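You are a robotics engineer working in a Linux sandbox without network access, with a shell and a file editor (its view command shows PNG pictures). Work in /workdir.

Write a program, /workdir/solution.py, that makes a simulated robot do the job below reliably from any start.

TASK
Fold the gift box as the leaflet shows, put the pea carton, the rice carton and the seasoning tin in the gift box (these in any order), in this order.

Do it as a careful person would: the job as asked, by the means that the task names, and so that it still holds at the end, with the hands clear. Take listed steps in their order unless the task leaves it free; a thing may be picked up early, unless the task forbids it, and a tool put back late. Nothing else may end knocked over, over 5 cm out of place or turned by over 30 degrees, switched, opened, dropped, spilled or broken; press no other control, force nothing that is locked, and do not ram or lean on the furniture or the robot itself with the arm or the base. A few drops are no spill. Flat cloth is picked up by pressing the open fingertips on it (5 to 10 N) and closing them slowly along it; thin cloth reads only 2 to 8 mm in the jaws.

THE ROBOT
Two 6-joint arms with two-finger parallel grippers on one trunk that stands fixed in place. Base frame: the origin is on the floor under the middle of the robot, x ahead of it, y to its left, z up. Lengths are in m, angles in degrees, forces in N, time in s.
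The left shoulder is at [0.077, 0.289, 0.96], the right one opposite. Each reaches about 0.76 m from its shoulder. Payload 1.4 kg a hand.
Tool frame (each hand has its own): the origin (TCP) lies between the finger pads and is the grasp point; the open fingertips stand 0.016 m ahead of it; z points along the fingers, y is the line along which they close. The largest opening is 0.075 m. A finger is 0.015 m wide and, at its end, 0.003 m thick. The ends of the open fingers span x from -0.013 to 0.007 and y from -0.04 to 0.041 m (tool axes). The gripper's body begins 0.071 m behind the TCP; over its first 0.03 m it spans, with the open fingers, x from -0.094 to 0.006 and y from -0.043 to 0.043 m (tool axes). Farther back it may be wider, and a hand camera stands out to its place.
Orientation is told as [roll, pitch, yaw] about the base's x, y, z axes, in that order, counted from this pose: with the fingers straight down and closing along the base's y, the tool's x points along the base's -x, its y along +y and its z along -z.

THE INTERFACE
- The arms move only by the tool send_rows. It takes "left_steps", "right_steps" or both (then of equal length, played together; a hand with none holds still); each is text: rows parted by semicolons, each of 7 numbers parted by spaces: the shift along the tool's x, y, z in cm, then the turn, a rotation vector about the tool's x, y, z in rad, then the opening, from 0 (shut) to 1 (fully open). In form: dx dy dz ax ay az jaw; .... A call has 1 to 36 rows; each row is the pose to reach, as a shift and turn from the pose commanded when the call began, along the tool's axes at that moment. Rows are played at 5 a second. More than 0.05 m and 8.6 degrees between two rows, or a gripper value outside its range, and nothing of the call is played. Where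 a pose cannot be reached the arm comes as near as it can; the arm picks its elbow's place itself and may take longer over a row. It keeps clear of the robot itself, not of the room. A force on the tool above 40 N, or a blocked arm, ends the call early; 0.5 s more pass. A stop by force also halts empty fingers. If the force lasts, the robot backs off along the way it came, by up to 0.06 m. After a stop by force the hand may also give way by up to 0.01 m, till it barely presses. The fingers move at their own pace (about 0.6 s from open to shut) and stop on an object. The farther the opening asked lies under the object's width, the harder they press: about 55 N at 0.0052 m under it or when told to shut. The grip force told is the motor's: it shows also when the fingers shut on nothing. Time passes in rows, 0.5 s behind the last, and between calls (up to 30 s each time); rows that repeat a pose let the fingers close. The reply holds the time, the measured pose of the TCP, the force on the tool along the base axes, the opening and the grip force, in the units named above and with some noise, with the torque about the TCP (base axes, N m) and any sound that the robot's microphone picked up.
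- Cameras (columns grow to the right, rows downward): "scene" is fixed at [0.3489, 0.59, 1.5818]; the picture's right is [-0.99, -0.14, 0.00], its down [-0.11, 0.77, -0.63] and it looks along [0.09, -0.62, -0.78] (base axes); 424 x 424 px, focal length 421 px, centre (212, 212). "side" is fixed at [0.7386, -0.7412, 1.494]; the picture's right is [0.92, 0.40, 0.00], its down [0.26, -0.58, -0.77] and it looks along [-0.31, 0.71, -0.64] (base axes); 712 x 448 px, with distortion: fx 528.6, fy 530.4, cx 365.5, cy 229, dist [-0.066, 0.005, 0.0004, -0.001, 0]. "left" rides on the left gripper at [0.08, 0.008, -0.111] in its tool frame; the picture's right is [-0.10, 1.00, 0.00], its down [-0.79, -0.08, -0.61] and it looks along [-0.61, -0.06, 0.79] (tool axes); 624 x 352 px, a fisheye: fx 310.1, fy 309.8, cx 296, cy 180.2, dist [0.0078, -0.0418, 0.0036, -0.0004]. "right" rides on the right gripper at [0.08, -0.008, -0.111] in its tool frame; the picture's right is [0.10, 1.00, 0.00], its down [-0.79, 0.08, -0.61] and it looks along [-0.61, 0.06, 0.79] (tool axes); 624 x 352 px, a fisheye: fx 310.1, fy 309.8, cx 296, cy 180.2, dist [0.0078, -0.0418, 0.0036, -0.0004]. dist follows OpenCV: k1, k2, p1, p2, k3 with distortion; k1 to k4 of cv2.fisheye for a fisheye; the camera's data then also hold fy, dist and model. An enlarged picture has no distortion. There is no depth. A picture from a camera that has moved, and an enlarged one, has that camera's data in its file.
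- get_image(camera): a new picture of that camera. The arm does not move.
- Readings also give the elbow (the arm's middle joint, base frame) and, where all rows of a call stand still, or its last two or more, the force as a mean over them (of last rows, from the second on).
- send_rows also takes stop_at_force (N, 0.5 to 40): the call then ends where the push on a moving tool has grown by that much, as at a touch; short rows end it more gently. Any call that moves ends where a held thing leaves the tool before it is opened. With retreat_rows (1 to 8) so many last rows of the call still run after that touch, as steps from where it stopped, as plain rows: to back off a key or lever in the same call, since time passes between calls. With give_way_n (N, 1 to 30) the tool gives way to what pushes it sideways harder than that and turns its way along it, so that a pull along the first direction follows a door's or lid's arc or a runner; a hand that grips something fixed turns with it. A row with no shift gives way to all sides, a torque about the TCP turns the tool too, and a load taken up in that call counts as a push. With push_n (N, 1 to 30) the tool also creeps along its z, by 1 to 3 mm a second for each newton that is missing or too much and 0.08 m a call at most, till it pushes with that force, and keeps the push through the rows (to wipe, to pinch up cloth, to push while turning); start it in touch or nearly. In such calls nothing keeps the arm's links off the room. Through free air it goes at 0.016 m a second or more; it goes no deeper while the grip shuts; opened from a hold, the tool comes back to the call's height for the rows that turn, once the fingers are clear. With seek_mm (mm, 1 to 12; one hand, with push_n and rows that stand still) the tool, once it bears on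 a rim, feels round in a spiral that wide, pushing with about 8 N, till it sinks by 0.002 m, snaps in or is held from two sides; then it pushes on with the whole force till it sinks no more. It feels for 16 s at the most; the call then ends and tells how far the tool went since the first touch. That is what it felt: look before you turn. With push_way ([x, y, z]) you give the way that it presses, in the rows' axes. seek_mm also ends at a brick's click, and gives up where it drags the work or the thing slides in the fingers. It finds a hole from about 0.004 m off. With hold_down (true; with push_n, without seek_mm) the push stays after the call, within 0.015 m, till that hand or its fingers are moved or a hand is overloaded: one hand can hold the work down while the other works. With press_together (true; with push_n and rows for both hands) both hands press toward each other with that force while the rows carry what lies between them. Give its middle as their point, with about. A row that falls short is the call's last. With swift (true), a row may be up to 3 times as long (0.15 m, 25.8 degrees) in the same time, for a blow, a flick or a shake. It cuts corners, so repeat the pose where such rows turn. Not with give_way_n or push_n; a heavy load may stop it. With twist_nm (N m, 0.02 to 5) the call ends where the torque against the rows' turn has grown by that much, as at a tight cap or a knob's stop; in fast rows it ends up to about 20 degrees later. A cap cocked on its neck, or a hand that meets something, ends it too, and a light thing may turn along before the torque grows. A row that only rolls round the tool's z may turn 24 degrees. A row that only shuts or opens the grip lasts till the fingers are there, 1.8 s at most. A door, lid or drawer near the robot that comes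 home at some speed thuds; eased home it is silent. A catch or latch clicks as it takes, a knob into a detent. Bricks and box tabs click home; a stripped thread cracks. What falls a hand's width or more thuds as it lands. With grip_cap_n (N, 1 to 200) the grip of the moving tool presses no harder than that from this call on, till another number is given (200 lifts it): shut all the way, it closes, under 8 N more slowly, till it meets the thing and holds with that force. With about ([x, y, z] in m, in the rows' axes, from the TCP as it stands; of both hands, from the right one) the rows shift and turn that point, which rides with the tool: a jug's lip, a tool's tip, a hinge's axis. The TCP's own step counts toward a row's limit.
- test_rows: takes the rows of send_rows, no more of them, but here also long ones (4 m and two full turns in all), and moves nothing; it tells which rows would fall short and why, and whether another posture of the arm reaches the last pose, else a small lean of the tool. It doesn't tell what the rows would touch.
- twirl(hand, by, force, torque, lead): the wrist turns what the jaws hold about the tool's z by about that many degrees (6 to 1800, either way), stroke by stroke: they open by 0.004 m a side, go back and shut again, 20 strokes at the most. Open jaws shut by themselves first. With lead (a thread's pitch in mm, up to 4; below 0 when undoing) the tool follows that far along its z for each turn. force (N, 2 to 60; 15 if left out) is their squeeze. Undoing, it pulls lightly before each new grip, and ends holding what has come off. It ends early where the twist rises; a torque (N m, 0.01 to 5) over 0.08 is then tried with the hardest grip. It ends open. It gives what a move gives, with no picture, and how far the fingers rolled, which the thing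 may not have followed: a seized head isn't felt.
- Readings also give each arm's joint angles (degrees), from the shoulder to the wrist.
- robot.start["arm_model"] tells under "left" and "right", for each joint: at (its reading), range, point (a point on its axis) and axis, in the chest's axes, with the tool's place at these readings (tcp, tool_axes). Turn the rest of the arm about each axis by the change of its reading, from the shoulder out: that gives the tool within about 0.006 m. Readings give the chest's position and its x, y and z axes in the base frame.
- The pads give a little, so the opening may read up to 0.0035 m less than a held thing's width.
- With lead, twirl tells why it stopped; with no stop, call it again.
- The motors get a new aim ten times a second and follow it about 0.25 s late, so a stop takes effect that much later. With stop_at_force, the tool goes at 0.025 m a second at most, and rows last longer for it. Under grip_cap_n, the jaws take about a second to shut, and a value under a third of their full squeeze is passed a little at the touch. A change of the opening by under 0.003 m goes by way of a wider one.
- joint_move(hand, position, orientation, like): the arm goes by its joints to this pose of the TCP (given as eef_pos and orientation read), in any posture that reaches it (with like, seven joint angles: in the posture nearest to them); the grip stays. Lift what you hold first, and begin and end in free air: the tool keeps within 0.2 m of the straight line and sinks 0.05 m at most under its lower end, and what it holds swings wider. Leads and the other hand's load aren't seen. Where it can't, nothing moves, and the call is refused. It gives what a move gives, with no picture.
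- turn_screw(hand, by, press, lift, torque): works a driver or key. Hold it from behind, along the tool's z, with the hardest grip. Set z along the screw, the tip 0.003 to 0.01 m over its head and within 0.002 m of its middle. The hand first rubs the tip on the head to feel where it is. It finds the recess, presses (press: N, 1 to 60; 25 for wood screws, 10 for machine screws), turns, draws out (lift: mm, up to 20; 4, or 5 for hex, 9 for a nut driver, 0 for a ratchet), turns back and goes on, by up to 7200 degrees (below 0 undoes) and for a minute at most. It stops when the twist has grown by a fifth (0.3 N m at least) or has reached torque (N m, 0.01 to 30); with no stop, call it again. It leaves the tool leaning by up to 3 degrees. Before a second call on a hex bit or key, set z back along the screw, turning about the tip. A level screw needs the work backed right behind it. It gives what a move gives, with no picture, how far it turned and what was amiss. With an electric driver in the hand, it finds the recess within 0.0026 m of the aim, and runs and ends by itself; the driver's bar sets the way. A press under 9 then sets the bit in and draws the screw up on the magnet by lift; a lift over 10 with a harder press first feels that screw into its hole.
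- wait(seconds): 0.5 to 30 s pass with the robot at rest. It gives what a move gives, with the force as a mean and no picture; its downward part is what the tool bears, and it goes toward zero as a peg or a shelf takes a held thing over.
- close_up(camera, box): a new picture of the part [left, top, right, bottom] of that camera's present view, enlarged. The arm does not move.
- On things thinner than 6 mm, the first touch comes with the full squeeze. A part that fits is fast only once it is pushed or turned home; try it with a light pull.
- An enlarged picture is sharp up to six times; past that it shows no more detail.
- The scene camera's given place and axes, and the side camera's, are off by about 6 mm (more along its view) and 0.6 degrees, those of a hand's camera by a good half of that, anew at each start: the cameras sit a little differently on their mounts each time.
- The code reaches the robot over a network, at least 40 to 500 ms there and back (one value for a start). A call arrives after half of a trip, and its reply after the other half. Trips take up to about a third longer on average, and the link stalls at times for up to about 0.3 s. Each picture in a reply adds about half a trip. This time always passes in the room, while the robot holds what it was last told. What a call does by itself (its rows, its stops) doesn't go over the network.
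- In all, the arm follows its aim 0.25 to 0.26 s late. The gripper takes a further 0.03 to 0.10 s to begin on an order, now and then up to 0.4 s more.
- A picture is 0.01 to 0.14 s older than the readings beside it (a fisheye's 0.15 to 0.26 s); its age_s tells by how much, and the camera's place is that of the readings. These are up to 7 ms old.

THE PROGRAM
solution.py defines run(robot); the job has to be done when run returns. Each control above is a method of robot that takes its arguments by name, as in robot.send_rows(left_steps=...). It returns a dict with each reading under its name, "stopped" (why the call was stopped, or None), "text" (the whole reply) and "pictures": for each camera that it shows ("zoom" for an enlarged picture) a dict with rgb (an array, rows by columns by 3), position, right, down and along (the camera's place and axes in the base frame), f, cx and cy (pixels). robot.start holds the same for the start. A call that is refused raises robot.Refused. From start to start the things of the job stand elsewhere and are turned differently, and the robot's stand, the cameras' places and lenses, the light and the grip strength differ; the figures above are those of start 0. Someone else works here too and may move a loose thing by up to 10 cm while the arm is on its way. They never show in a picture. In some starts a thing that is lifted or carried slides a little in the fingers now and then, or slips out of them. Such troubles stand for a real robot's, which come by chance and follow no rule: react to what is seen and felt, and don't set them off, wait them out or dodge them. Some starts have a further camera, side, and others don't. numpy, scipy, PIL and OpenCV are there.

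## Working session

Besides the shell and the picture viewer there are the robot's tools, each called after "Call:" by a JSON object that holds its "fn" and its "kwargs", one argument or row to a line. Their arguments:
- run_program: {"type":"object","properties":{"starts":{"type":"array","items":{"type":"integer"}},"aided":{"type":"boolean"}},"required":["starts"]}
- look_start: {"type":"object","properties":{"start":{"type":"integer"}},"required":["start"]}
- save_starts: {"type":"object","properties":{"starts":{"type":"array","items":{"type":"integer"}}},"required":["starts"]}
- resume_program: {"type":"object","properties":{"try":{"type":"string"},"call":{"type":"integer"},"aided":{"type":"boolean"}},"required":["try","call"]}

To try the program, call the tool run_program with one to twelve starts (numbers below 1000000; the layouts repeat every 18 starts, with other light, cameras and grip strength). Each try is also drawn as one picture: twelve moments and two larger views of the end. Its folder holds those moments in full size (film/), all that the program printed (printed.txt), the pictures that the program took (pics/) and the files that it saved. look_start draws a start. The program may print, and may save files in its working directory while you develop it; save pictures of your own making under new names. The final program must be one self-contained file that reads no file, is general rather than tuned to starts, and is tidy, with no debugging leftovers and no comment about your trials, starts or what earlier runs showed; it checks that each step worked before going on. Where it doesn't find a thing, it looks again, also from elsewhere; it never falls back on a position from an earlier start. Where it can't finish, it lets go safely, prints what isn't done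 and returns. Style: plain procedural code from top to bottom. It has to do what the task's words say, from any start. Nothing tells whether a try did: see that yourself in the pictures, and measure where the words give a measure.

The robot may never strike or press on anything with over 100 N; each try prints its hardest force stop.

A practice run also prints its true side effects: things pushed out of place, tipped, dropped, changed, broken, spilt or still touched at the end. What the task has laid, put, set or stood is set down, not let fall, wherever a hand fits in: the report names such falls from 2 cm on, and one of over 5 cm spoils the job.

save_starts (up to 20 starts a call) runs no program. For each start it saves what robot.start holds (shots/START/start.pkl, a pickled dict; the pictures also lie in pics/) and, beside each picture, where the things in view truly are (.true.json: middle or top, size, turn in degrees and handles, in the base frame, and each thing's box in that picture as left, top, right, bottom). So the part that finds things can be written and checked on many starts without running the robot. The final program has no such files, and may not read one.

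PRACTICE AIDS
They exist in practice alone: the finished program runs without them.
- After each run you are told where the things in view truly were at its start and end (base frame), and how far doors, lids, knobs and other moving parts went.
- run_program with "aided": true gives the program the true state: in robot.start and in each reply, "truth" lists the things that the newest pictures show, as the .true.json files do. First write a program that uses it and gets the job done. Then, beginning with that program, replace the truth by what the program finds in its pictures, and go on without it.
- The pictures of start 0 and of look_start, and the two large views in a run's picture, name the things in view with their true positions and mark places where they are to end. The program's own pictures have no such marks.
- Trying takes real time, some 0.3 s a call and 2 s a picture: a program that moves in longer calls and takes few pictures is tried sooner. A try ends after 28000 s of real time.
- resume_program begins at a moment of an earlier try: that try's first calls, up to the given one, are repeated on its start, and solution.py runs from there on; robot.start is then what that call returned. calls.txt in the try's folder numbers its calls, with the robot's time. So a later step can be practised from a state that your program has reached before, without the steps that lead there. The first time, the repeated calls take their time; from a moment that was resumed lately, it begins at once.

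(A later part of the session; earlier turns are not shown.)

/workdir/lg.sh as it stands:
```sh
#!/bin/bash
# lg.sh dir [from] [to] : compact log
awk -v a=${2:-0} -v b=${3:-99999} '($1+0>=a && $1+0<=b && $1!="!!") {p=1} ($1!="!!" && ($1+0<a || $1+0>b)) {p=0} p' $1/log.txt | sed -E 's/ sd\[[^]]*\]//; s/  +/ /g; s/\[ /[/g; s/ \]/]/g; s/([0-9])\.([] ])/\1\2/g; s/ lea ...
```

Call:
{"fn": "run_program", "kwargs": {
  "starts": [1,7,11,4,14,3],
  "aided": true
}}

```text
start 1: the program ran to its end; ended at 483 s after 296 calls; force stops 1, the hardest at 40 N; side effects: none; picture: runs/048_start1/film.png
truly, at the start (base frame, m): gift box middle [0.365, 0.141, 0.741], turned -52.0 degrees; pea carton middle [0.45, -0.229, 0.772], turned 82.0 degrees; gift box inside top [0.368, 0.144, 0.743], turned -52.0 degrees; rice carton middle [0.533, -0.24, 0.772], turned 82.0 degrees; seasoning tin middle [0.475, -0.349, 0.772], turned -8.0 degrees; gift box front wall middle [0.289, 0.083, 0.741], turned to 0.0 degrees (shut 90.0, open 0.0); gift box right front ear middle [0.376, -0.028, 0.741], turned to 0.0 degrees (shut 90.0, open 0.0); gift box left front ear middle [0.204, 0.195, 0.741], turned to 0.0 degrees (shut 90.0, open 0.0); gift box right outer wall middle [0.45, 0.03, 0.741], turned to 0.0 degrees (shut 90.0, open 0.0); gift box left outer wall middle [0.28, 0.252, 0.741], turned to 0.0 degrees (shut 90.0, open 0.0); gift box back wall middle [0.441, 0.199, 0.741], turned to 0.0 degrees (shut 90.0, open 0.0); gift box right wall top middle [0.469, 0.006, 0.741], turned to 0.0 degrees (shut 90.0, open 0.0); gift box left wall top middle [0.261, 0.276, 0.741], turned to 0.0 degrees (shut 90.0, open 0.0); gift box right inner wall middle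 [0.487, -0.017, 0.741], turned to 0.0 degrees (shut 90.0, open 0.0); gift box right back ear middle [0.526, 0.087, 0.741], turned to 0.0 degrees (shut 90.0, open 0.0); gift box left inner wall middle [0.243, 0.299, 0.741], turned to 0.0 degrees (shut 90.0, open 0.0)
truly, at the end (base frame, m): gift box middle [0.354, 0.235, 0.741], turned 90.0 degrees; pea carton middle [0.45, -0.229, 0.772], turned 82.0 degrees; gift box inside top [0.35, 0.235, 0.743], turned 90.0 degrees; rice carton middle [0.533, -0.24, 0.772], turned 82.0 degrees; seasoning tin middle [0.475, -0.349, 0.772], turned -8.0 degrees; gift box right inner wall middle [0.355, 0.393, 0.813], turned to 1.4 degrees (shut 90.0, open 0.0); gift box right wall top middle [0.355, 0.383, 0.786], turned to 17.1 degrees (shut 90.0, open 0.0); gift box right back ear middle [0.312, 0.348, 0.771], turned to 84.8 degrees (shut 90.0, open 0.0); gift box right outer wall middle [0.355, 0.365, 0.762], turned to 51.0 degrees (shut 90.0, open 0.0); gift box right front ear middle [0.395, 0.343, 0.769], turned to 92.2 degrees (shut 90.0, open 0.0); maple board middle [0.485, -0.282, 0.745], turned -8.0 degrees; gift box back wall middle [0.281, 0.235, 0.768], turned to 81.5 degrees (shut 90.0, open 0.0); gift box front wall middle [0.425, 0.234, 0.768], turned to 86.1 degrees (shut 90.0, open 0.0); gift box left back ear middle [0.311, 0.124, 0.771], turned to 88.4 degrees (shut 90.0, open 0.0); gift box left front ear middle [0.393, 0.121, 0.769], turned to 83.3 degrees (shut 90.0, open 0.0); gift box left inner wall middle [0.353, 0.036, 0.744], turned to 0.9 degrees (shut 90.0, open 0.0)
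truly, parts that move: gift box front wall turns from 90 (shut) to 0 (open) degrees: 0 at the start, 0 to 151.4 on the way, 86.1 at the end; gift box right front ear turns from 90 (shut) to 0 (open) degrees: 0 at the start, -48.7 to 155.7 on the way, 92.2 at the end; gift box left front ear turns from 90 (shut) to 0 (open) degrees: 0 at the start, -41.6 to 142.4 on the way, 83.3 at the end; gift box right outer wall turns from 90 (shut) to 0 (open) degrees: 0 at the start, 0 to 90.6 on the way, 51 at the end; gift box left outer wall turns from 90 (shut) to 0 (open) degrees: 0 at the start, 0 to 5.3 on the way, 0.7 at the end; gift box back wall turns from 90 (shut) to 0 (open) degrees: 0 at the start, 0 to 137.7 on the way, 81.5 at the end; gift box right wall top turns from 90 (shut) to 0 (open) degrees: 0 at the start, 0 to 22.2 on the way, 17.1 at the end; gift box left wall top turns from 90 (shut) to 0 (open) degrees: 0 at the start, -0.2 to 1.4 on the way, 1.2 at the end

start 7: the program ran to its end; ended at 440 s after 289 calls; force stops 0; side effects: none; picture: runs/048_start7/film.png
truly, at the start (base frame, m): gift box middle [0.446, 0.097, 0.741], turned 69.0 degrees; pea carton middle [0.464, -0.302, 0.772], turned -176.0 degrees; gift box inside top [0.442, 0.098, 0.743], turned 69.0 degrees; rice carton middle [0.458, -0.219, 0.772], turned -176.0 degrees; seasoning tin middle [0.577, -0.252, 0.772], turned 94.0 degrees; gift box left back ear middle [0.307, 0.0, 0.741], turned to 0.0 degrees (shut 90.0, open 0.0); gift box back wall middle [0.357, 0.132, 0.741], turned to 0.0 degrees (shut 90.0, open 0.0); gift box left outer wall middle [0.395, -0.034, 0.741], turned to 0.0 degrees (shut 90.0, open 0.0); gift box left wall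 top middle [0.384, -0.061, 0.741], turned to 0.0 degrees (shut 90.0, open 0.0); gift box left inner wall middle [0.374, -0.089, 0.741], turned to 0.0 degrees (shut 90.0, open 0.0); gift box right back ear middle [0.409, 0.262, 0.741], turned to 0.0 degrees (shut 90.0, open 0.0); gift box left front ear middle [0.483, -0.069, 0.741], turned to 0.0 degrees (shut 90.0, open 0.0); gift box front wall middle [0.535, 0.062, 0.741], turned to 0.0 degrees (shut 90.0, open 0.0); gift box right outer wall middle [0.497, 0.227, 0.741], turned to 0.0 degrees (shut 90.0, open 0.0); gift box right wall top middle [0.508, 0.255, 0.741], turned to 0.0 degrees (shut 90.0, open 0.0); gift box right inner wall middle [0.519, 0.282, 0.741], turned to 0.0 degrees (shut 90.0, open 0.0)
truly, at the end (base frame, m): gift box middle [0.359, 0.225, 0.741], turned 86.0 degrees; pea carton middle [0.464, -0.302, 0.772], turned -176.0 degrees; gift box inside top [0.355, 0.225, 0.743], turned 86.0 degrees; rice carton middle [0.458, -0.219, 0.772], turned -176.0 degrees; seasoning tin middle [0.577, -0.252, 0.772], turned 94.0 degrees; gift box right wall top middle [0.368, 0.37, 0.787], turned to 42.1 degrees (shut 90.0, open 0.0); gift box right inner wall middle [0.367, 0.345, 0.797], turned to 69.7 degrees (shut 90.0, open 0.0); gift box right back ear middle [0.323, 0.338, 0.772], turned to 88.3 degrees (shut 90.0, open 0.0); gift box right outer wall middle [0.367, 0.354, 0.763], turned to 51.9 degrees (shut 90.0, open 0.0); gift box right front ear middle [0.406, 0.335, 0.769], turned to 84.2 degrees (shut 90.0, open 0.0); gift box back wall middle [0.286, 0.229, 0.768], turned to 80.5 degrees (shut 90.0, open 0.0); maple board middle [0.509, -0.257, 0.745], turned 94.0 degrees; gift box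 front wall middle [0.43, 0.22, 0.768], turned to 85.9 degrees (shut 90.0, open 0.0); gift box left back ear middle [0.309, 0.114, 0.771], turned to 82.5 degrees (shut 90.0, open 0.0); gift box left front ear middle [0.392, 0.11, 0.769], turned to 85.4 degrees (shut 90.0, open 0.0); gift box left inner wall middle [0.347, 0.026, 0.744], turned to 1.1 degrees (shut 90.0, open 0.0)
truly, parts that move: gift box left back ear turns from 90 (shut) to 0 (open) degrees: 0 at the start, -2.4 to 141.3 on the way, 82.5 at the end; gift box back wall turns from 90 (shut) to 0 (open) degrees: 0 at the start, -0.1 to 136.4 on the way, 80.5 at the end; gift box left outer wall turns from 90 (shut) to 0 (open) degrees: 0 at the start, -1.9 to 3.9 on the way, 0.7 at the end; gift box left wall top turns from 90 (shut) to 0 (open) degrees: 0 at the start, 0 to 1.4 on the way, 1.2 at the end; gift box left inner wall turns from 90 (shut) to 0 (open) degrees: 0 at the start, 0 to 1.2 on the way, 1.1 at the end; gift box right back ear turns from 90 (shut) to 0 (open) degrees: 0 at the start, -2.4 to 149.9 on the way, 88.3 at the end; gift box left front ear turns from 90 (shut) to 0 (open) degrees: 0 at the start, -46.8 to 146.8 on the way, 85.4 at the end; gift box front wall turns from 90 (shut) to 0 (open) degrees: 0 at the start, 0 to 153.1 on the way, 85.9 at the end

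start 11: the program ran to its end; ended at 705 s after 453 calls; force stops 1, the hardest at 40 N; side effects: none; picture: runs/048_start11/film.png
truly, at the start (base frame, m): gift box middle [0.455, 0.202, 0.741], turned -99.0 degrees; pea carton middle [0.445, -0.312, 0.772], turned 178.0 degrees; gift box inside top [0.459, 0.201, 0.743], turned -99.0 degrees; rice carton middle [0.448, -0.228, 0.772], turned 178.0 degrees; seasoning tin middle [0.562, -0.274, 0.772], turned 88.0 degrees; gift box right front ear middle [0.34, 0.077, 0.741], turned to 0.0 degrees (shut 90.0, open 0.0); gift box front wall middle [0.36, 0.216, 0.741], turned to 0.0 degrees (shut 90.0, open 0.0); gift box right outer wall middle [0.433, 0.063, 0.741], turned to 0.0 degrees (shut 90.0, open 0.0); gift box right wall top middle [0.429, 0.034, 0.741], turned to 0.0 degrees (shut 90.0, open 0.0); gift box right inner wall middle [0.424, 0.005, 0.741], turned to 0.0 degrees (shut 90.0, open 0.0); gift box left front ear middle [0.383, 0.355, 0.741], turned to 0.0 degrees (shut 90.0, open 0.0); gift box right back ear middle [0.527, 0.048, 0.741], turned to 0.0 degrees (shut 90.0, open 0.0); gift box back wall middle [0.549, 0.187, 0.741], turned to 0.0 degrees (shut 90.0, open 0.0); gift box left outer wall middle [0.476, 0.34, 0.741], turned to 0.0 degrees (shut 90.0, open 0.0); gift box left wall top middle [0.48, 0.37, 0.741], turned to 0.0 degrees (shut 90.0, open 0.0); maple board middle [0.494, -0.272, 0.745], turned 88.0 degrees
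truly, at the end (base frame, m): gift box middle [0.368, 0.227, 0.741], turned 84.0 degrees; pea carton middle [0.445, -0.312, 0.772], turned 178.0 degrees; gift box inside top [0.364, 0.227, 0.743], turned 84.0 degrees; rice carton middle [0.448, -0.228, 0.772], turned 178.0 degrees; seasoning tin middle [0.562, -0.274, 0.772], turned 88.0 degrees; gift box right inner wall middle [0.386, 0.403, 0.773], turned to 5.2 degrees (shut 90.0, open 0.0); gift box right back ear middle [0.341, 0.342, 0.767], turned to 86.3 degrees (shut 90.0, open 0.0); gift box right wall top middle [0.385, 0.394, 0.745], turned to 66.3 degrees (shut 90.0, open 0.0); gift box right front ear middle [0.418, 0.334, 0.768], turned to 87.0 degrees (shut 90.0, open 0.0); gift box right outer wall middle [0.382, 0.366, 0.742], turned to 0.1 degrees (shut 90.0, open 0.0); maple board middle [0.494, -0.272, 0.745], turned 88.0 degrees; gift box back wall middle [0.299, 0.234, 0.768], turned to 89.4 degrees (shut 90.0, open 0.0); gift box front wall middle [0.438, 0.22, 0.768], turned to 87.8 degrees (shut 90.0, open 0.0); gift box left wall top middle [0.357, 0.117, 0.795], turned to 89.7 degrees (shut 90.0, open 0.0); gift box left back ear middle [0.319, 0.121, 0.767], turned to 89.6 degrees (shut 90.0, open 0.0); gift box left inner wall middle [0.358, 0.121, 0.768], turned to 89.5 degrees (shut 90.0, open 0.0)
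truly, parts that move: gift box right front ear turns from 90 (shut) to 0 (open) degrees: 0 at the start, -2.6 to 150.9 on the way, 87 at the end; gift box front wall turns from 90 (shut) to 0 (open) degrees: 0 at the start, 0 to 136.5 on the way, 87.8 at the end; gift box right outer wall turns from 90 (shut) to 0 (open) degrees: 0 at the start, -1.9 to 7.8 on the way, 0.1 at the end; gift box right wall top turns from 90 (shut) to 0 (open) degrees: 0 at the start, -0.1 to 66.3 on the way, 66.3 at the end; gift box right inner wall turns from 90 (shut) to 0 (open) degrees: 0 at the start, 0 to 5.2 on the way, 5.2 at the end; gift box left front ear turns from 90 (shut) to 0 (open) degrees: 0 at the start, -2.6 to 148.5 on the way, 89.6 at the end; gift box right back ear turns from 90 (shut) to 0 (open) degrees: 0 at the start, -68 to 147 on the way, 86.3 at the end; gift box back wall turns from 90 (shut) to 0 (open) degrees: 0 at the start, 0 to 159.5 on the way, 89.4 at the end

start 4: the program ran to its end; ended at 621 s after 432 calls; force stops 3, the hardest at 40 N; side effects: none; picture: runs/048_start4/film.png
truly, at the start (base frame, m): gift box middle [0.367, 0.31, 0.741], turned -110.0 degrees; pea carton middle [0.379, -0.203, 0.772], turned -59.0 degrees; gift box inside top [0.371, 0.309, 0.743], turned -110.0 degrees; rice carton middle [0.307, -0.246, 0.772], turned -59.0 degrees; seasoning tin middle [0.284, -0.124, 0.772], turned -149.0 degrees; gift box right outer wall middle [0.319, 0.179, 0.741], turned to 0.0 degrees (shut 90.0, open 0.0); gift box right wall top middle [0.309, 0.151, 0.741], turned to 0.0 degrees (shut 90.0, open 0.0); gift box right front ear middle [0.23, 0.21, 0.741], turned to 0.0 degrees (shut 90.0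, open 0.0); gift box right inner wall middle [0.299, 0.123, 0.741], turned to 0.0 degrees (shut 90.0, open 0.0); gift box right back ear middle [0.407, 0.146, 0.741], turned to 0.0 degrees (shut 90.0, open 0.0); gift box front wall middle [0.277, 0.343, 0.741], turned to 0.0 degrees (shut 90.0, open 0.0); gift box back wall middle [0.457, 0.278, 0.741], turned to 0.0 degrees (shut 90.0, open 0.0); maple board middle [0.319, -0.183, 0.745], turned -149.0 degrees; gift box left outer wall middle [0.415, 0.442, 0.741], turned to 0.0 degrees (shut 90.0, open 0.0); gift box left front ear middle [0.326, 0.475, 0.741], turned to 0.0 degrees (shut 90.0, open 0.0); gift box left back ear middle [0.503, 0.411, 0.741], turned to 0.0 degrees (shut 90.0, open 0.0)
truly, at the end (base frame, m): gift box middle [0.361, 0.229, 0.741], turned 85.0 degrees; pea carton middle [0.379, -0.203, 0.772], turned -59.0 degrees; gift box inside top [0.357, 0.229, 0.743], turned 85.0 degrees; rice carton middle [0.307, -0.246, 0.772], turned -59.0 degrees; seasoning tin middle [0.284, -0.124, 0.772], turned -149.0 degrees; gift box right back ear middle [0.331, 0.344, 0.768], turned to 85.3 degrees (shut 90.0, open 0.0); gift box right inner wall middle [0.377, 0.427, 0.742], turned to 0.1 degrees (shut 90.0, open 0.0); gift box right wall top middle [0.375, 0.398, 0.742], turned to -0.1 degrees (shut 90.0, open 0.0); gift box right front ear middle [0.408, 0.341, 0.766], turned to 80.1 degrees (shut 90.0, open 0.0); gift box right outer wall middle [0.372, 0.368, 0.742], turned to 0.0 degrees (shut 90.0, open 0.0); maple board middle [0.319, -0.183, 0.745], turned -149.0 degrees; gift box back wall middle [0.292, 0.234, 0.768], turned to 88.2 degrees (shut 90.0, open 0.0); gift box front wall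 middle [0.429, 0.223, 0.768], turned to 91.4 degrees (shut 90.0, open 0.0); gift box left wall top middle [0.352, 0.119, 0.794], turned to 91.1 degrees (shut 90.0, open 0.0); gift box left inner wall middle [0.353, 0.123, 0.768], turned to 88.1 degrees (shut 90.0, open 0.0); gift box left back ear middle [0.313, 0.122, 0.768], turned to 89.6 degrees (shut 90.0, open 0.0)
truly, parts that move: gift box right outer wall turns from 90 (shut) to 0 (open) degrees: 0 at the start, 0 to 3.8 on the way, 0 at the end; gift box right wall top turns from 90 (shut) to 0 (open) degrees: 0 at the start, -0.1 to 1.5 on the way, -0.1 at the end; gift box right front ear turns from 90 (shut) to 0 (open) degrees: 0 at the start, -3 to 155.8 on the way, 80.1 at the end; gift box right inner wall turns from 90 (shut) to 0 (open) degrees: 0 at the start, 0 to 1.1 on the way, 0.1 at the end; gift box right back ear turns from 90 (shut) to 0 (open) degrees: 0 at the start, -55.2 to 145.6 on the way, 85.3 at the end; gift box front wall turns from 90 (shut) to 0 (open) degrees: 0 at the start, 0 to 136.8 on the way, 91.4 at the end; gift box back wall turns from 90 (shut) to 0 (open) degrees: 0 at the start, 0 to 155.5 on the way, 88.2 at the end; gift box left outer wall turns from 90 (shut) to 0 (open) degrees: 0 at the start, -0.2 to 90.6 on the way, 89.5 at the end

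start 14: the program ran to its end; ended at 525 s after 337 calls; force stops 0; side effects: gift peas was dropped, not set down; pea carton was let fall 8 cm into its place; picture: runs/048_start14/film.png
truly, at the start (base frame, m): gift box middle [0.41, 0.142, 0.741], turned -94.0 degrees; pea carton middle [0.53, -0.313, 0.772], turned -153.0 degrees; gift box inside top [0.414, 0.142, 0.743], turned -94.0 degrees; rice carton middle [0.492, -0.238, 0.772], turned -153.0 degrees; seasoning tin middle [0.615, -0.223, 0.772], turned 117.0 degrees; gift box front wall middle [0.314, 0.149, 0.741], turned to 0.0 degrees (shut 90.0, open 0.0); gift box right front ear middle [0.306, 0.008, 0.741], turned to 0.0 degrees (shut 90.0, open 0.0); gift box right outer wall middle [0.401, 0.003, 0.741], turned to 0.0 degrees (shut 90.0, open 0.0); gift box right wall top middle [0.399, -0.027, 0.741], turned to 0.0 degrees (shut 90.0, open 0.0); gift box right inner wall middle [0.397, -0.056, 0.741], turned to 0.0 degrees (shut 90.0, open 0.0); gift box back wall middle [0.505, 0.136, 0.741], turned to 0.0 degrees (shut 90.0, open 0.0); gift box right back ear middle [0.495, -0.004, 0.741], turned to 0.0 degrees (shut 90.0, open 0.0); gift box left front ear middle [0.325, 0.289, 0.741], turned to 0.0 degrees (shut 90.0, open 0.0); gift box left outer wall middle [0.419, 0.282, 0.741], turned to 0.0 degrees (shut 90.0, open 0.0); gift box left wall top middle [0.421, 0.312, 0.741], turned to 0.0 degrees (shut 90.0, open 0.0); gift box left back ear middle [0.513, 0.277, 0.741], turned to 0.0 degrees (shut 90.0, open 0.0)
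truly, at the end (base frame, m): gift box middle [0.344, 0.079, 0.741], turned 144.0 degrees; pea carton middle [0.392, 0.045, 0.765], turned -123.0 degrees; gift box inside top [0.342, 0.076, 0.743], turned 144.0 degrees; rice carton middle [0.492, -0.238, 0.772], turned -153.0 degrees; seasoning tin middle [0.615, -0.223, 0.772], turned 117.0 degrees; maple board middle [0.554, -0.254, 0.745], turned 117.0 degrees; gift box right front ear middle [0.277, 0.174, 0.766], turned to 89.6 degrees (shut 90.0, open 0.0); gift box right wall top middle [0.255, 0.144, 0.795], turned to 87.9 degrees (shut 90.0, open 0.0); gift box right outer wall middle [0.252, 0.146, 0.768], turned to 89.5 degrees (shut 90.0, open 0.0); gift box right inner wall middle [0.258, 0.141, 0.769], turned to 91.3 degrees (shut 90.0, open 0.0); gift box front wall middle [0.384, 0.134, 0.768], turned to 91.4 degrees (shut 90.0, open 0.0); gift box left back ear middle [0.411, -0.017, 0.768], turned to 89.6 degrees (shut 90.0, open 0.0); gift box left wall top middle [0.433, 0.014, 0.795], turned to 86.1 degrees (shut 90.0, open 0.0); gift box back wall middle [0.303, 0.023, 0.768], turned to 88.5 degrees (shut 90.0, open 0.0); gift box right back ear middle [0.232, 0.112, 0.768], turned to 89.6 degrees (shut 90.0, open 0.0); gift box left outer wall middle [0.436, 0.012, 0.768], turned to 89.5 degrees (shut 90.0, open 0.0)
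truly, parts that move: gift box front wall turns from 90 (shut) to 0 (open) degrees: 0 at the start, 0 to 137.1 on the way, 91.4 at the end; gift box right front ear turns from 90 (shut) to 0 (open) degrees: 0 at the start, -3.3 to 152.7 on the way, 89.6 at the end; gift box right outer wall turns from 90 (shut) to 0 (open) degrees: 0 at the start, -0.2 to 90.5 on the way, 89.5 at the end; gift box right wall top turns from 90 (shut) to 0 (open) degrees: 0 at the start, 0 to 89.9 on the way, 87.9 at the end; gift box right inner wall turns from 90 (shut) to 0 (open) degrees: 0 at the start, 0 to 109.1 on the way, 91.3 at the end; gift box back wall turns from 90 (shut) to 0 (open) degrees: 0 at the start, -0.1 to 159.2 on the way, 88.5 at the end; gift box right back ear turns from 90 (shut) to 0 (open) degrees: 0 at the start, -67 to 150.6 on the way, 89.6 at the end; gift box left front ear turns from 90 (shut) to 0 (open) degrees: 0 at the start, -3.3 to 160.6 on the way, 89.6 at the end

start 3: the program ran to its end; ended at 526 s after 305 calls; force stops 1, the hardest at 40 N; side effects: none; picture: runs/048_start3/film.png
truly, at the start (base frame, m): gift box middle [0.391, 0.289, 0.741], turned 118.0 degrees; pea carton middle [0.395, -0.123, 0.772], turned 123.0 degrees; gift box inside top [0.387, 0.287, 0.743], turned 118.0 degrees; rice carton middle [0.465, -0.077, 0.772], turned 123.0 degrees; seasoning tin middle [0.494, -0.197, 0.772], turned 33.0 degrees; gift box back wall middle [0.306, 0.245, 0.741], turned to 0.0 degrees (shut 90.0, open 0.0); gift box left back ear middle [0.373, 0.12, 0.741], turned to 0.0 degrees (shut 90.0, open 0.0); gift box left outer wall middle [0.456, 0.165, 0.741], turned to 0.0 degrees (shut 90.0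, open 0.0); maple board middle [0.457, -0.14, 0.745], turned 33.0 degrees; gift box left wall top middle [0.47, 0.138, 0.741], turned to 0.0 degrees (shut 90.0, open 0.0); gift box left inner wall middle [0.483, 0.112, 0.741], turned to 0.0 degrees (shut 90.0, open 0.0); gift box right back ear middle [0.242, 0.37, 0.741], turned to 0.0 degrees (shut 90.0, open 0.0); gift box front wall middle [0.476, 0.333, 0.741], turned to 0.0 degrees (shut 90.0, open 0.0); gift box right outer wall middle [0.326, 0.413, 0.741], turned to 0.0 degrees (shut 90.0, open 0.0); gift box left front ear middle [0.54, 0.208, 0.741], turned to 0.0 degrees (shut 90.0, open 0.0); gift box right wall top middle [0.312, 0.439, 0.741], turned to 0.0 degrees (shut 90.0, open 0.0)
truly, at the end (base frame, m): gift box middle [0.351, 0.241, 0.741], turned -88.0 degrees; pea carton middle [0.395, -0.123, 0.772], turned 123.0 degrees; gift box inside top [0.355, 0.241, 0.743], turned -88.0 degrees; rice carton middle [0.465, -0.077, 0.772], turned 123.0 degrees; seasoning tin middle [0.494, -0.197, 0.772], turned 33.0 degrees; gift box left inner wall middle [0.346, 0.401, 0.813], turned to 1.3 degrees (shut 90.0, open 0.0); gift box left wall top middle [0.346, 0.389, 0.786], turned to 14.5 degrees (shut 90.0, open 0.0); gift box left front ear middle [0.306, 0.352, 0.77], turned to 86.0 degrees (shut 90.0, open 0.0); gift box left outer wall middle [0.347, 0.371, 0.762], turned to 51.2 degrees (shut 90.0, open 0.0); gift box left back ear middle [0.389, 0.357, 0.771], turned to 81.7 degrees (shut 90.0, open 0.0); gift box front wall middle [0.279, 0.239, 0.768], turned to 83.7 degrees (shut 90.0, open 0.0); gift box back wall middle [0.423, 0.244, 0.768], turned to 82.3 degrees (shut 90.0, open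 0.0); maple board middle [0.457, -0.14, 0.745], turned 33.0 degrees; gift box right front ear middle [0.313, 0.13, 0.77], turned to 88.9 degrees (shut 90.0, open 0.0); gift box right back ear middle [0.397, 0.13, 0.771], turned to 84.7 degrees (shut 90.0, open 0.0); gift box right outer wall middle [0.356, 0.101, 0.742], turned to 0.8 degrees (shut 90.0, open 0.0)
truly, parts that move: gift box back wall turns from 90 (shut) to 0 (open) degrees: 0 at the start, 0 to 152.9 on the way, 82.3 at the end; gift box left back ear turns from 90 (shut) to 0 (open) degrees: 0 at the start, -46.3 to 138.7 on the way, 81.7 at the end; gift box left outer wall turns from 90 (shut) to 0 (open) degrees: 0 at the start, -0.1 to 90.8 on the way, 51.2 at the end; gift box left wall top turns from 90 (shut) to 0 (open) degrees: 0 at the start, 0 to 22.8 on the way, 14.5 at the end; gift box left inner wall turns from 90 (shut) to 0 (open) degrees: 0 at the start, -5.4 to 6.5 on the way, 1.3 at the end; gift box right back ear turns from 90 (shut) to 0 (open) degrees: 0 at the start, -46.3 to 145.3 on the way, 84.7 at the end; gift box front wall turns from 90 (shut) to 0 (open) degrees: 0 at the start, 0 to 141.2 on the way, 83.7 at the end; gift box right outer wall turns from 90 (shut) to 0 (open) degrees: 0 at the start, -1.9 to 4 on the way, 0.8 at the end
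```

```bash
cd /workdir; for s in 1 7 3; do echo "== $s"; n=$(grep -n SAVE runs/048_start$s/log.txt | sed -n 3p | cut -d: -f1); t=$(sed -n ${n}p runs/048_start$s/log.txt | awk '{print $1}'); W=215 ./lg.sh runs/048_start$s $t | sed -E 's/ \| box \[[^]]*\] h[-0-9]*//; s/ [ew][-+]+\?[-0-9]+//g' | head -48; done
```

```text
== 1
 348 fit33 107/0.000 d[-6.2 -0.1 1.9 0.1 0.2 -1] w+ 91~1(88) w- 89~1(92)
 348 SAVE state034
 350 fit35 146/0.000 d[0.9 -3.8 5.1 0.1 0.2 1.5] E+ -1~2(0) t+ 0~4(0) i+ 1~4(-0)
 357 lifted | l tip [-1.3 250.9 14.4] lean -41.4 F [0 -0 0] o0.0 g37 | r tip [-79.7 -43.4 38.1] F [0 2 -0] o2.1 g52 t7 e--=89 e-+=85 e+-=84 E-=5 w-=91 w+=88
 358 under | l tip [-0.9 209.9 9.6] lean -41.2 F [2 2 -1] o0.0 g37 | r tip [-79.9 -44.5 37.7] F [-0 1 -0] o2.1 g51 t6 e--=89 e-+=85 e+-=84 e++=91 E-=5 w-=92
 361 lowered | l tip [-0.8 209.9 9.2] lean -41.1 F [-0 1 -1] o0.0 g38 | r tip [-77.2 -44.6 27.1] F [-1 -1 9] o2.1 g51 t0 e--=89 e-+=85 e+-=84 e++=91 E+=11 i+=6 t+=7 w-=91
 365 upright | l tip [-0.8 111.7 48.3] lean -11.7 F [1 7 4] o0.0 g38 t0 e--=89 e-+=90 e+-=84 e++=91 E+=90 t+=19 w-=91 w+=88
 366 up | l tip [-2.5 107.7 73.3] lean -13.3 F [2 2 -1] o0.0 g37 t0 e--=89 e-+=90 e+-=84 e++=91 E+=90 i+=2 t+=22 w-=91 w+=88
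 371 swept | l tip [2.9 122.6 25.7] lean 2.8 F [1 1 0] o40.6 g0 t0 e--=89 e-+=89 e+-=84 e++=91 E+=66 i+=2 t+=20 w-=92 w+=88
 373 low | l tip [2.9 123.3 24.8] lean 3.0 F [-3 3 8] o30.2 g2 t0 e--=89 e-+=89 e+-=84 e++=91 E+=68 t+=21 w-=91 w+=88
 374 squeezed | l tip [3 115.5 28.6] F [-4 3 13] o5.2 g51 t0 e--=89 e-+=90 e+-=84 e++=90 E+=90 i+=-6 t+=4 w-=91 w+=87
 374 TROUBLE close_end: the jaws are not round the double wall | l tip [3 115.5 28.6] F [-4 3 13] o5.2 g51 | r tip [-77 -39.2 26.8] F [-1 -3 8] o2.1 g51 t0 e--=89 e-+=90 e+-=84 e++=90 E+=90
 388 fit36 104/0.000 d[-6.2 16.6 0.3 0.7 -1.5 0.8] w+ 91~5(87) w- 84~1(82)
 394 take | r tip [-71.3 -54.7 29.3] F [-1 -1 0] o2.1 g48 t0 e--=88 e+-=84 e++=90 E+=49 t+=17 w-=89 w+=87
 397 held | r tip [-72 -56.3 27.1] F [1 1 7] o2.1 g47 t0 e--=88 e+-=84 e++=90 E+=49 t+=17 w-=89 w+=87
 399 fit37 141/0.000 d[4.6 -14.2 -1 0.3 -1.6 -0.3] E+ 45~1(49) t+ 14~4(17) i+ 9~3(1)
 406 lifted | l tip [-0.7 254.2 14.2] lean -41.3 F [0 -1 -0] o0.0 g40 | r tip [-75.4 -44.9 38.4] F [1 1 -1] o2.1 g47 t6 e--=88 e-+=86 e+-=84 E-=4 E+=49 t+=17 w-=89 w+=87
 408 under | l tip [-1.6 205.6 9.6] lean -41.8 F [1 1 -1] o0.0 g39 | r tip [-75.4 -45 38.4] F [0 1 -0] o2.1 g47 t6 e--=88 e-+=86 e+-=84 e++=90 E-=4 E+=49 t+=17 w-=89
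 410 lowered | l tip [-1.8 205.5 9.4] lean -41.8 F [1 0 0] o0.0 g39 | r tip [-77.4 -44.2 26.9] F [-1 -1 7] o2.1 g47 t0 e--=88 e-+=86 e+-=84 e++=90 E+=49 t+=17 w-=89
 414 upright | l tip [-1.6 114.1 47.4] lean -11.8 F [0 7 3] o0.0 g40 t0 e--=88 e-+=90 e+-=84 e++=90 E+=90 t+=18 w-=89 w+=87
 416 up | l tip [-4.1 109.3 73.3] lean -13.5 F [-0 1 -1] o0.0 g40 t0 e--=88 e-+=90 e+-=84 e++=90 E+=90 i+=2 t+=20 w-=89 w+=87
 420 swept | l tip [2.1 122 25.7] lean 2.7 F [-0 1 1] o40.0 g1 t0 e--=88 e-+=88 e+-=84 e++=90 E+=67 i+=2 t+=19 w-=89 w+=87
 422 low | l tip [2.3 121.9 24.2] lean 2.9 F [-1 3 8] o30.9 g3 t0 e--=88 e-+=88 e+-=84 e++=90 E+=69 t+=20 w-=89 w+=87
 423 squeezed | l tip [4.1 115.9 27.9] F [-1 2 12] o5.5 g51 t0 e--=88 e-+=90 e+-=83 e++=90 E+=90 i+=-2 t+=10 w-=89 w+=86
 423 TROUBLE close_end: the jaws are not round the double wall | l tip [4.1 115.9 27.9] F [-1 2 12] o5.5 g51 | r tip [-76.1 -40.4 26.8] F [-1 -0 8] o2.1 g48 t0 e--=88 e-+=90 e+-=83 e++=90 E
 438 fit38 108/0.000 d[-3.8 18.3 0.3 -0.2 -0.8 0.3] w+ 91~5(86) w- 83~1(82)
 444 take | r tip [-71 -54 28.5] F [0 -1 -0] o2.1 g51 t0 e--=88 e-+=86 e+-=83 E+=50 t+=17 w-=88 w+=86
 447 held | r tip [-71 -56.2 26.5] F [0 0 7] o2.1 g52 t0 e--=88 e-+=86 e+-=83 E+=50 t+=17 w-=88 w+=86
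 449 fit39 137/0.000 d[4.6 -15.8 -1.2 -0.1 -0.1 -0] E+ 47~1(50) t+ 14~4(17) i+ 9~3(1)
 456 lifted | l tip [0.7 252.1 13.6] lean -41.2 F [-1 -0 1] o0.0 g36 | r tip [-74 -42.7 38.2] F [-1 -1 -1] o2.1 g51 t7 e--=88 e-+=86 e+-=83 E-=5 E+=50 t+=17 w-=88 w+=86
 458 under | l tip [-2.9 204 9] lean -41.9 F [-1 -1 0] o0.0 g36 | r tip [-74.1 -42.7 38.3] F [-0 1 -0] o2.1 g51 t7 e--=88 e-+=86 e+-=83 e++=90 E-=4 E+=50 t+=17 w-=88
 460 lowered | l tip [-2.6 203.5 9.2] lean -42.0 F [-0 0 1] o0.0 g36 | r tip [-76.4 -41.7 26.2] F [1 0 10] o2.1 g51 t0 e--=88 e-+=86 e+-=83 e++=90 E+=50 t+=17 w-=89
 464 upright | l tip [-0.6 113.6 48] lean -11.8 F [0 8 4] o0.0 g36 t0 e--=88 e-+=90 e+-=83 e++=91 E+=91 t+=18 w-=89 w+=86
 465 up | l tip [-3.5 108.5 73.9] lean -13.5 F [1 0 0] o0.0 g36 t0 e--=88 e-+=90 e+-=83 e++=91 E+=90 i+=2 t+=21 w-=89 w+=86
 470 swept | l tip [1.5 121.6 26] lean 3.1 F [0 0 1] o39.5 g0 t0 e--=88 e-+=88 e+-=83 e++=91 E+=68 i+=2 t+=19 w-=89 w+=86
 472 low | l tip [1.2 122.9 24.5] lean 3.0 F [-2 4 8] o30.7 g4 t0 e--=88 e-+=88 e+-=83 e++=91 E+=68 t+=21 w-=88 w+=86
 473 squeezed | l tip [3.2 116 28.4] F [-1 2 13] o5.2 g51 t0 e--=88 e-+=90 e+-=83 e++=90 E+=90 i+=-2 t+=10 w-=88 w+=86
 473 TROUBLE close_end: the jaws are not round the double wall | l tip [3.2 116 28.4] F [-1 2 13] o5.2 g51 | r tip [-74.5 -37.2 26.4] F [-1 -1 9] o2.1 g51 t0 e--=88 e-+=90 e+-=83 e++=90 E+=
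 483 GAVE UP the jaws are not round the double wall
== 7
 314 fit34 83/0.000 d[-11.7 3.3 2.2 0.6 0.1 -1] w+ 88~1(83) w- 84~1(91)
 314 SAVE state035
 316 fit36 154/0.000 d[4.9 -4.9 8.5 0.5 0.3 3.7] E+ -1~2(0) t+ 0~4(0) i+ 0~4(-0)
 322 lifted | l tip [-0.3 252.5 13.9] lean -41.5 F [0 1 1] o0.0 g43 | r tip [-71.7 -62.8 39.1] F [1 1 -0] o2.0 g56 t6 e--=83 e+-=86 e++=78 E-=4 w-=89 w+=83
 324 under | l tip [0.3 210.4 9.4] lean -41.1 F [1 4 -1] o0.0 g43 | r tip [-71.5 -64.1 38.3] F [2 0 0] o2.0 g57 t6 e--=83 e-+=88 e+-=86 e++=78 E-=4 w-=89
 325 lowered | l tip [0.7 210.4 8.9] lean -41.0 F [1 1 -1] o0.0 g42 | r tip [-71.1 -62.3 29] F [-0 -2 7] o2.0 g58 t0 e--=83 e-+=88 e+-=86 e++=78 E+=11 i+=5 t+=6 w-=90
 329 upright | l tip [0.1 111.9 48.6] lean -12.0 F [0 7 4] o0.0 g43 t0 e--=83 e-+=90 e+-=86 e++=91 E+=91 t+=18 w-=90 w+=82
 331 up | l tip [-2.7 107.7 72.9] lean -13.2 F [0 1 -1] o0.0 g42 t0 e--=83 e-+=90 e+-=86 e++=90 E+=90 i+=4 t+=21 w-=90 w+=82
 336 swept | l tip [1.7 122 25.1] lean 2.9 F [0 1 0] o39.8 g0 t0 e--=83 e-+=88 e+-=86 e++=85 E+=69 i+=2 t+=17 w-=90 w+=82
 337 low | l tip [1.4 122.9 22.8] lean 2.9 F [-2 2 8] o30.7 g4 t0 e--=83 e-+=88 e+-=86 e++=86 E+=70 i+=2 t+=18 w-=90 w+=82
 338 squeezed | l tip [3.4 116.9 26.5] F [-0 2 11] o5.3 g56 t0 e--=83 e-+=90 e+-=86 e++=90 E+=90 i+=-6 t+=4 w-=89 w+=82
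 338 TROUBLE close_end: the jaws are not round the double wall | l tip [3.4 116.9 26.5] F [-0 2 11] o5.3 g56 | r tip [-67.9 -56.6 28.9] F [-2 -3 8] o2.0 g58 t0 e--=83 e-+=90 e+-=86 e++=90 E
 351 fit37 133/0.000 d[2.2 -2.4 0.8 -0 -0.1 -1.2] w+ 82~2(82) w- 82~1(80)
 356 take | r tip [-71.8 -52.7 28.4] F [-0 -0 0] o2.1 g58 t0 e--=83 e+-=86 e++=80 E+=49 t+=15 w-=89 w+=82
 359 held | r tip [-70.8 -54.5 26.7] F [-1 -0 8] o2.1 g57 t0 e--=83 e+-=86 e++=80 E+=49 t+=15 w-=89 w+=82
 361 fit38 186/0.000 d[-4.8 -2.1 -6.5 0.3 -0.1 -0.5] E+ 47~1(49) t+ 10~4(15) i+ 5~4(1)
 367 lifted | l tip [-0.2 253 14.6] lean -41.5 F [1 -0 0] o0.0 g39 | r tip [-65.7 -56.1 37.7] F [1 1 0] o2.1 g57 t6 e--=83 e-+=88 e+-=86 e++=80 E-=4 E+=49 t+=15 w-=89
 368 under | l tip [-1.7 204.9 9.6] lean -42.1 F [1 1 -1] o0.0 g38 | r tip [-65.7 -56.1 37.7] F [-0 1 0] o2.1 g57 t6 e--=83 e-+=88 e+-=86 e++=80 E-=4 E+=49 t+=15 w-=89
 370 lowered | l tip [-1.9 204.9 9.5] lean -42.1 F [-0 1 -0] o0.0 g38 | r tip [-64.8 -55.8 26.5] F [-1 -3 7] o2.1 g57 t0 e--=83 e-+=88 e+-=86 e++=80 E+=49 t+=15 w-=89
 374 upright | l tip [-3.4 119.6 52] lean -10.2 F [1 8 8] o0.0 g39 t0 e--=83 e-+=94 e+-=86 e++=91 E+=91 t+=15 w-=89 w+=82
 376 up | l tip [-2.7 111.8 72.5] lean -12.5 F [-2 1 -1] o0.0 g38 t0 e--=83 e-+=90 e+-=86 e++=90 E+=90 i+=2 t+=18 w-=89 w+=82
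 381 swept | l tip [2.5 121.7 28.2] lean 3.2 F [-0 1 3] o40.0 g0 t0 e--=83 e-+=88 e+-=86 e++=85 E+=67 i+=2 t+=21 w-=89 w+=82
 382 low | l tip [3 127.9 25.4] lean 4.0 F [-5 3 8] o31.4 g5 t0 e--=83 e-+=88 e+-=86 e++=84 E+=62 i+=3 t+=27 w-=89 w+=82
 383 squeezed | l tip [5.8 117 31.9] F [-3 2 15] o5.5 g56 t0 e--=83 e-+=90 e+-=86 e++=90 E+=90 i+=-5 t+=5 w-=88 w+=82
 383 TROUBLE close_end: the jaws are not round the double wall | l tip [5.8 117 31.9] F [-3 2 15] o5.5 g56 | r tip [-62.1 -56.6 26.5] F [0 -2 8] o2.1 g57 t0 e--=83 e-+=90 e+-=86 e++=90 E+=9
 397 fit39 139/0.000 d[9.1 -2.3 -0.3 0 -0.2 -0.5] w+ 81~2(82) w- 82~1(80)
 402 take | r tip [-70.9 -52.2 29.3] F [-1 -1 0] o2.1 g57 t0 e--=83 e-+=88 e+-=85 E+=50 t+=17 w-=89 w+=82
 404 held | r tip [-70.6 -54 27.5] F [-0 -2 7] o2.1 g57 t0 e--=83 e-+=88 e+-=85 E+=50 t+=17 w-=89 w+=82
 407 fit40 174/0.000 d[-7.4 -3.3 -3.3 -0.7 -1.3 -1.4] E+ 49~1(50) t+ 12~4(17) i+ 7~3(1)
 413 lifted | l tip [-0.4 252.3 14.1] lean -41.3 F [-1 -0 -0] o0.0 g43 | r tip [-63.1 -55 38.3] F [-1 -1 -1] o2.1 g57 t6 e--=83 e-+=88 e+-=85 e++=78 E-=3 E+=40 t+=13 w-=88
 414 under | l tip [-1.1 204.8 9.6] lean -41.8 F [-0 1 -0] o0.0 g44 | r tip [-63.2 -54.9 38.5] F [0 1 -0] o2.1 g57 t6 e--=83 e-+=88 e+-=85 e++=78 E-=3 E+=40 t+=13 w-=88
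 416 lowered | l tip [-1.2 204.8 9.5] lean -41.8 F [1 0 -1] o0.0 g44 | r tip [-61.4 -53.6 27.5] F [1 -1 8] o2.1 g57 t0 e--=83 e-+=88 e+-=85 e++=78 E+=40 t+=13 w-=89
 420 upright | l tip [-3.1 121 54.7] lean -10.0 F [-0 10 9] o0.0 g44 t0 e--=83 e-+=96 e+-=85 e++=92 E+=91 t+=16 w-=89 w+=81
 422 up | l tip [-3.1 112.5 72.9] lean -12.1 F [-0 2 -1] o0.0 g44 t0 e--=83 e-+=90 e+-=85 e++=90 E+=90 t+=20 w-=89 w+=81
 426 swept | l tip [-0.9 112 51.8] F [1 -3 18] o40.2 g4 t0 e--=83 e-+=89 e+-=85 e++=88 E+=78 i+=29 t+=82 w-=88 w+=85
 428 low | l tip [-1.1 114.1 51.5] F [-2 -2 27] o31.1 g6 t0 e--=82 e-+=89 e+-=85 e++=88 E+=78 i+=36 t+=79 w-=89 w+=86
 429 squeezed | l tip [-1.4 114.6 53] F [-2 -1 28] o6.4 g57 t0 e--=82 e-+=90 e+-=85 e++=90 E+=90 i+=125 t+=48 w-=89 w+=86
 429 TROUBLE close_end: the jaws are not round the double wall | l tip [-1.4 114.6 53] F [-2 -1 28] o6.4 g57 | r tip [-60.4 -57.2 27.2] F [-0 -2 6] o2.1 g57 t0 e--=82 e-+=90 e+-=85 e++=90 E
 440 GAVE UP the jaws are not round the double wall
== 3
 387 fit32 85/0.000 d[-0.2 5.5 3.1 -1.7 1.3 -1.5] w+ 90~2(83) w- 89~1(90)
 387 SAVE state033
 389 fit34 130/0.004 d[-0.5 -8 4.3 3.1 1.5 0.5] E+ -2~2(0) t+ 0~4(0) i+ 1~4(-0)
 396 lifted | l tip [-0.9 251.6 14.8] lean -41.4 F [-1 0 -0] o0.0 g41 | r tip [-67.1 -64.2 38.1] F [1 1 -1] o2.1 g56 t7 e--=89 e-+=86 e+-=85 e++=82 E-=4 w-=90
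 398 under | l tip [4.2 216 7.7] lean -39.5 F [2 5 -1] o0.0 g41 | r tip [-68.2 -69.5 35.4] F [0 -1 -0] o2.1 g56 t5 e--=89 e-+=86 e+-=85 e++=82 E-=3 E+=2 w-=90
 400 lowered | l tip [4.2 215 7.5] lean -39.7 F [0 2 -0] o0.0 g41 | r tip [-67.6 -65.2 26.4] F [-2 -6 8] o2.1 g56 t0 e--=89 e-+=86 e+-=85 e++=82 E+=13 i+=6 t+=7 w-=91
 404 upright | l tip [-2.6 108.1 47.8] lean -13.0 F [1 5 6] o0.0 g41 t0 e--=89 e-+=90 e+-=85 e++=91 E+=91 i+=2 t+=21 w-=91 w+=83
 406 up | l tip [-3.8 107.1 74.2] lean -13.6 F [-1 0 1] o0.0 g41 t0 e--=89 e-+=90 e+-=85 e++=90 E+=90 i+=5 t+=20 w-=91 w+=83
 411 swept | l tip [1.8 121.2 25.8] lean 2.9 F [-0 0 1] o40.5 g0 t0 e--=89 e-+=89 e+-=85 e++=86 E+=71 i+=2 t+=15 w-=91 w+=83
 413 low | l tip [1.5 119.4 22.1] lean 2.5 F [-2 2 8] o29.7 g2 t0 e--=89 e-+=89 e+-=85 e++=87 E+=75 t+=15 w-=91 w+=83
 414 squeezed | l tip [1.4 116.7 24.2] F [-3 4 10] o5.4 g56 t0 e--=89 e-+=90 e+-=85 e++=90 E+=90 i+=-4 t+=5 w-=91 w+=82
 414 TROUBLE close_end: the jaws are not round the double wall | l tip [1.4 116.7 24.2] F [-3 4 10] o5.4 g56 | r tip [-66.9 -55.7 26.2] F [-1 -4 9] o2.1 g56 t0 e--=89 e-+=90 e+-=85 e++=90 E
 429 fit35 117/0.004 d[1.4 2.3 1.6 0.6 0.4 2.1] w+ 84~2(82) w- 85~1(84)
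 435 take | r tip [-69.4 -52.1 29.4] F [0 -0 3] o2.1 g56 t0 e--=89 e+-=85 e++=82 E+=49 t+=13 w-=90 w+=82
 438 held | r tip [-69.7 -53.9 27.3] F [0 1 8] o2.1 g56 t0 e--=89 e+-=85 e++=82 E+=49 t+=13 w-=89 w+=82
 440 fit36 117/0.000 d[-1.6 0.5 -4.4 0.1 -1.4 -3] E+ 47~1(49) t+ 10~4(13) i+ 5~4(1)
 448 lifted | l tip [-1.2 252.8 15] lean -41.3 F [1 -0 0] o0.0 g41 | r tip [-64.7 -60.2 38.1] F [-0 2 1] o2.1 g56 t7 e--=89 e-+=86 e+-=85 e++=82 E-=4 E+=49 t+=13 w-=89
 449 under | l tip [-2.1 204.3 9.7] lean -41.9 F [1 2 -1] o0.0 g41 | r tip [-64.7 -60.3 38.1] F [1 1 0] o2.1 g56 t7 e--=89 e-+=86 e+-=85 e++=82 E-=4 E+=49 t+=13 w-=89
 451 lowered | l tip [-2.2 204.2 9.5] lean -41.9 F [1 1 0] o0.0 g41 | r tip [-65.3 -59.5 27.3] F [-1 -2 8] o2.1 g56 t0 e--=89 e-+=87 e+-=85 e++=82 E+=49 t+=13 w-=90
 456 upright | l tip [-1.5 115.7 48.2] lean -11.2 F [1 7 4] o0.0 g41 t0 e--=89 e-+=92 e+-=85 e++=91 E+=91 t+=14 w-=90 w+=82
 458 up | l tip [-3.9 109.2 73] lean -12.9 F [-0 1 -0] o0.0 g41 t0 e--=89 e-+=90 e+-=85 e++=90 E+=90 i+=3 t+=18 w-=90 w+=82
 462 swept | l tip [2.1 121.1 26.7] lean 3.0 F [-1 1 1] o39.6 g0 t0 e--=89 e-+=88 e+-=85 e++=86 E+=70 i+=2 t+=15 w-=90 w+=82
 464 low | l tip [1.7 121.2 23.9] lean 2.8 F [-2 3 8] o30.9 g5 t0 e--=89 e-+=88 e+-=85 e++=86 E+=70 i+=3 t+=18 w-=90 w+=82
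 465 squeezed | l tip [3.9 115.8 26.9] F [-2 2 14] o5.4 g56 t0 e--=89 e-+=90 e+-=85 e++=90 E+=90 i+=-5 t+=4 w-=89 w+=82
 465 TROUBLE close_end: the jaws are not round the double wall | l tip [3.9 115.8 26.9] F [-2 2 14] o5.4 g56 | r tip [-64 -56.7 27.2] F [-1 -3 7] o2.1 g56 t0 e--=89 e-+=90 e+-=85 e++=90 E+=
 480 fit37 124/0.000 d[4.9 0.8 -0.4 -0.3 0.1 2.3] w+ 84~2(82) w- 85~1(84)
 486 take | r tip [-71 -54.4 29.6] F [-0 -0 0] o2.1 g57 t0 e--=89 e+-=85 e++=82 E+=50 t+=13 w-=90 w+=82
 489 held | r tip [-70 -56.6 27.5] F [-1 0 8] o2.1 g56 t0 e--=89 e+-=85 e++=82 E+=50 t+=13 w-=90 w+=82
 491 fit38 127/0.000 d[-4.8 0.6 -3.5 -0.5 -1.1 -3.4] E+ 47~1(50) t+ 11~4(13) i+ 6~4(1)
 499 lifted | l tip [0.5 252.5 14.2] lean -41.4 F [-0 1 0] o0.0 g37 | r tip [-62.2 -63.6 38.7] F [1 2 -0] o2.1 g56 t6 e--=89 e-+=86 e+-=85 e++=82 E-=4 E+=50 t+=13 w-=89
 500 under | l tip [-1.4 205.1 10] lean -42.0 F [1 1 -1] o0.0 g37 | r tip [-62.2 -63.7 38.7] F [1 2 -1] o2.1 g56 t6 e--=89 e-+=86 e+-=85 e++=82 E-=4 E+=50 t+=13 w-=89
 502 lowered | l tip [-1.5 204.9 9.8] lean -42.0 F [0 1 -0] o0.0 g38 | r tip [-61.9 -62.3 27.6] F [0 -1 7] o2.1 g56 t0 e--=89 e-+=87 e+-=85 e++=82 E+=50 t+=13 w-=90
 507 upright | l tip [2.1 112.5 53.7] lean -12.1 F [2 8 9] o0.0 g38 t0 e--=89 e-+=96 e+-=85 e++=92 E+=91 t+=23 w-=90 w+=82
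 508 up | l tip [-2.3 112.6 71] lean -12.3 F [-0 2 0] o0.0 g37 t0 e--=89 e-+=90 e+-=85 e++=90 E+=90 i+=3 t+=19 w-=90 w+=82
 513 swept | l tip [1.3 121.7 27.4] lean 3.2 F [-0 0 2] o39.9 g1 t0 e--=89 e-+=88 e+-=85 e++=86 E+=70 i+=2 t+=17 w-=90 w+=82
 515 low | l tip [1.7 124.7 25.7] lean 3.5 F [-2 2 9] o31.2 g5 t0 e--=89 e-+=88 e+-=85 e++=85 E+=68 i+=3 t+=21 w-=90 w+=82
 !! ['stopped in row 1 (left hand): the force on the tool passed its limit at 40 N (the readings are from after the stop); the commanded']
 516 squeezed | l tip [3.6 119.6 31.6] lean 2.1 F [1 1 1] o5.4 g56 t0 e--=89 e-+=90 e+-=85 e++=90 E+=90 t+=10 w-=89 w+=82
 516 TROUBLE close_end: the jaws are not round the double wall | l tip [3.6 119.6 31.6] lean 2.1 F [1 1 1] o5.4 g56 | r tip [-59.4 -54.7 29.6] F [-1 -2 0] o2.1 g56 t0 e--=89 e-+=90 e+-=85 e
 526 GAVE UP the jaws are not round the double wall
```

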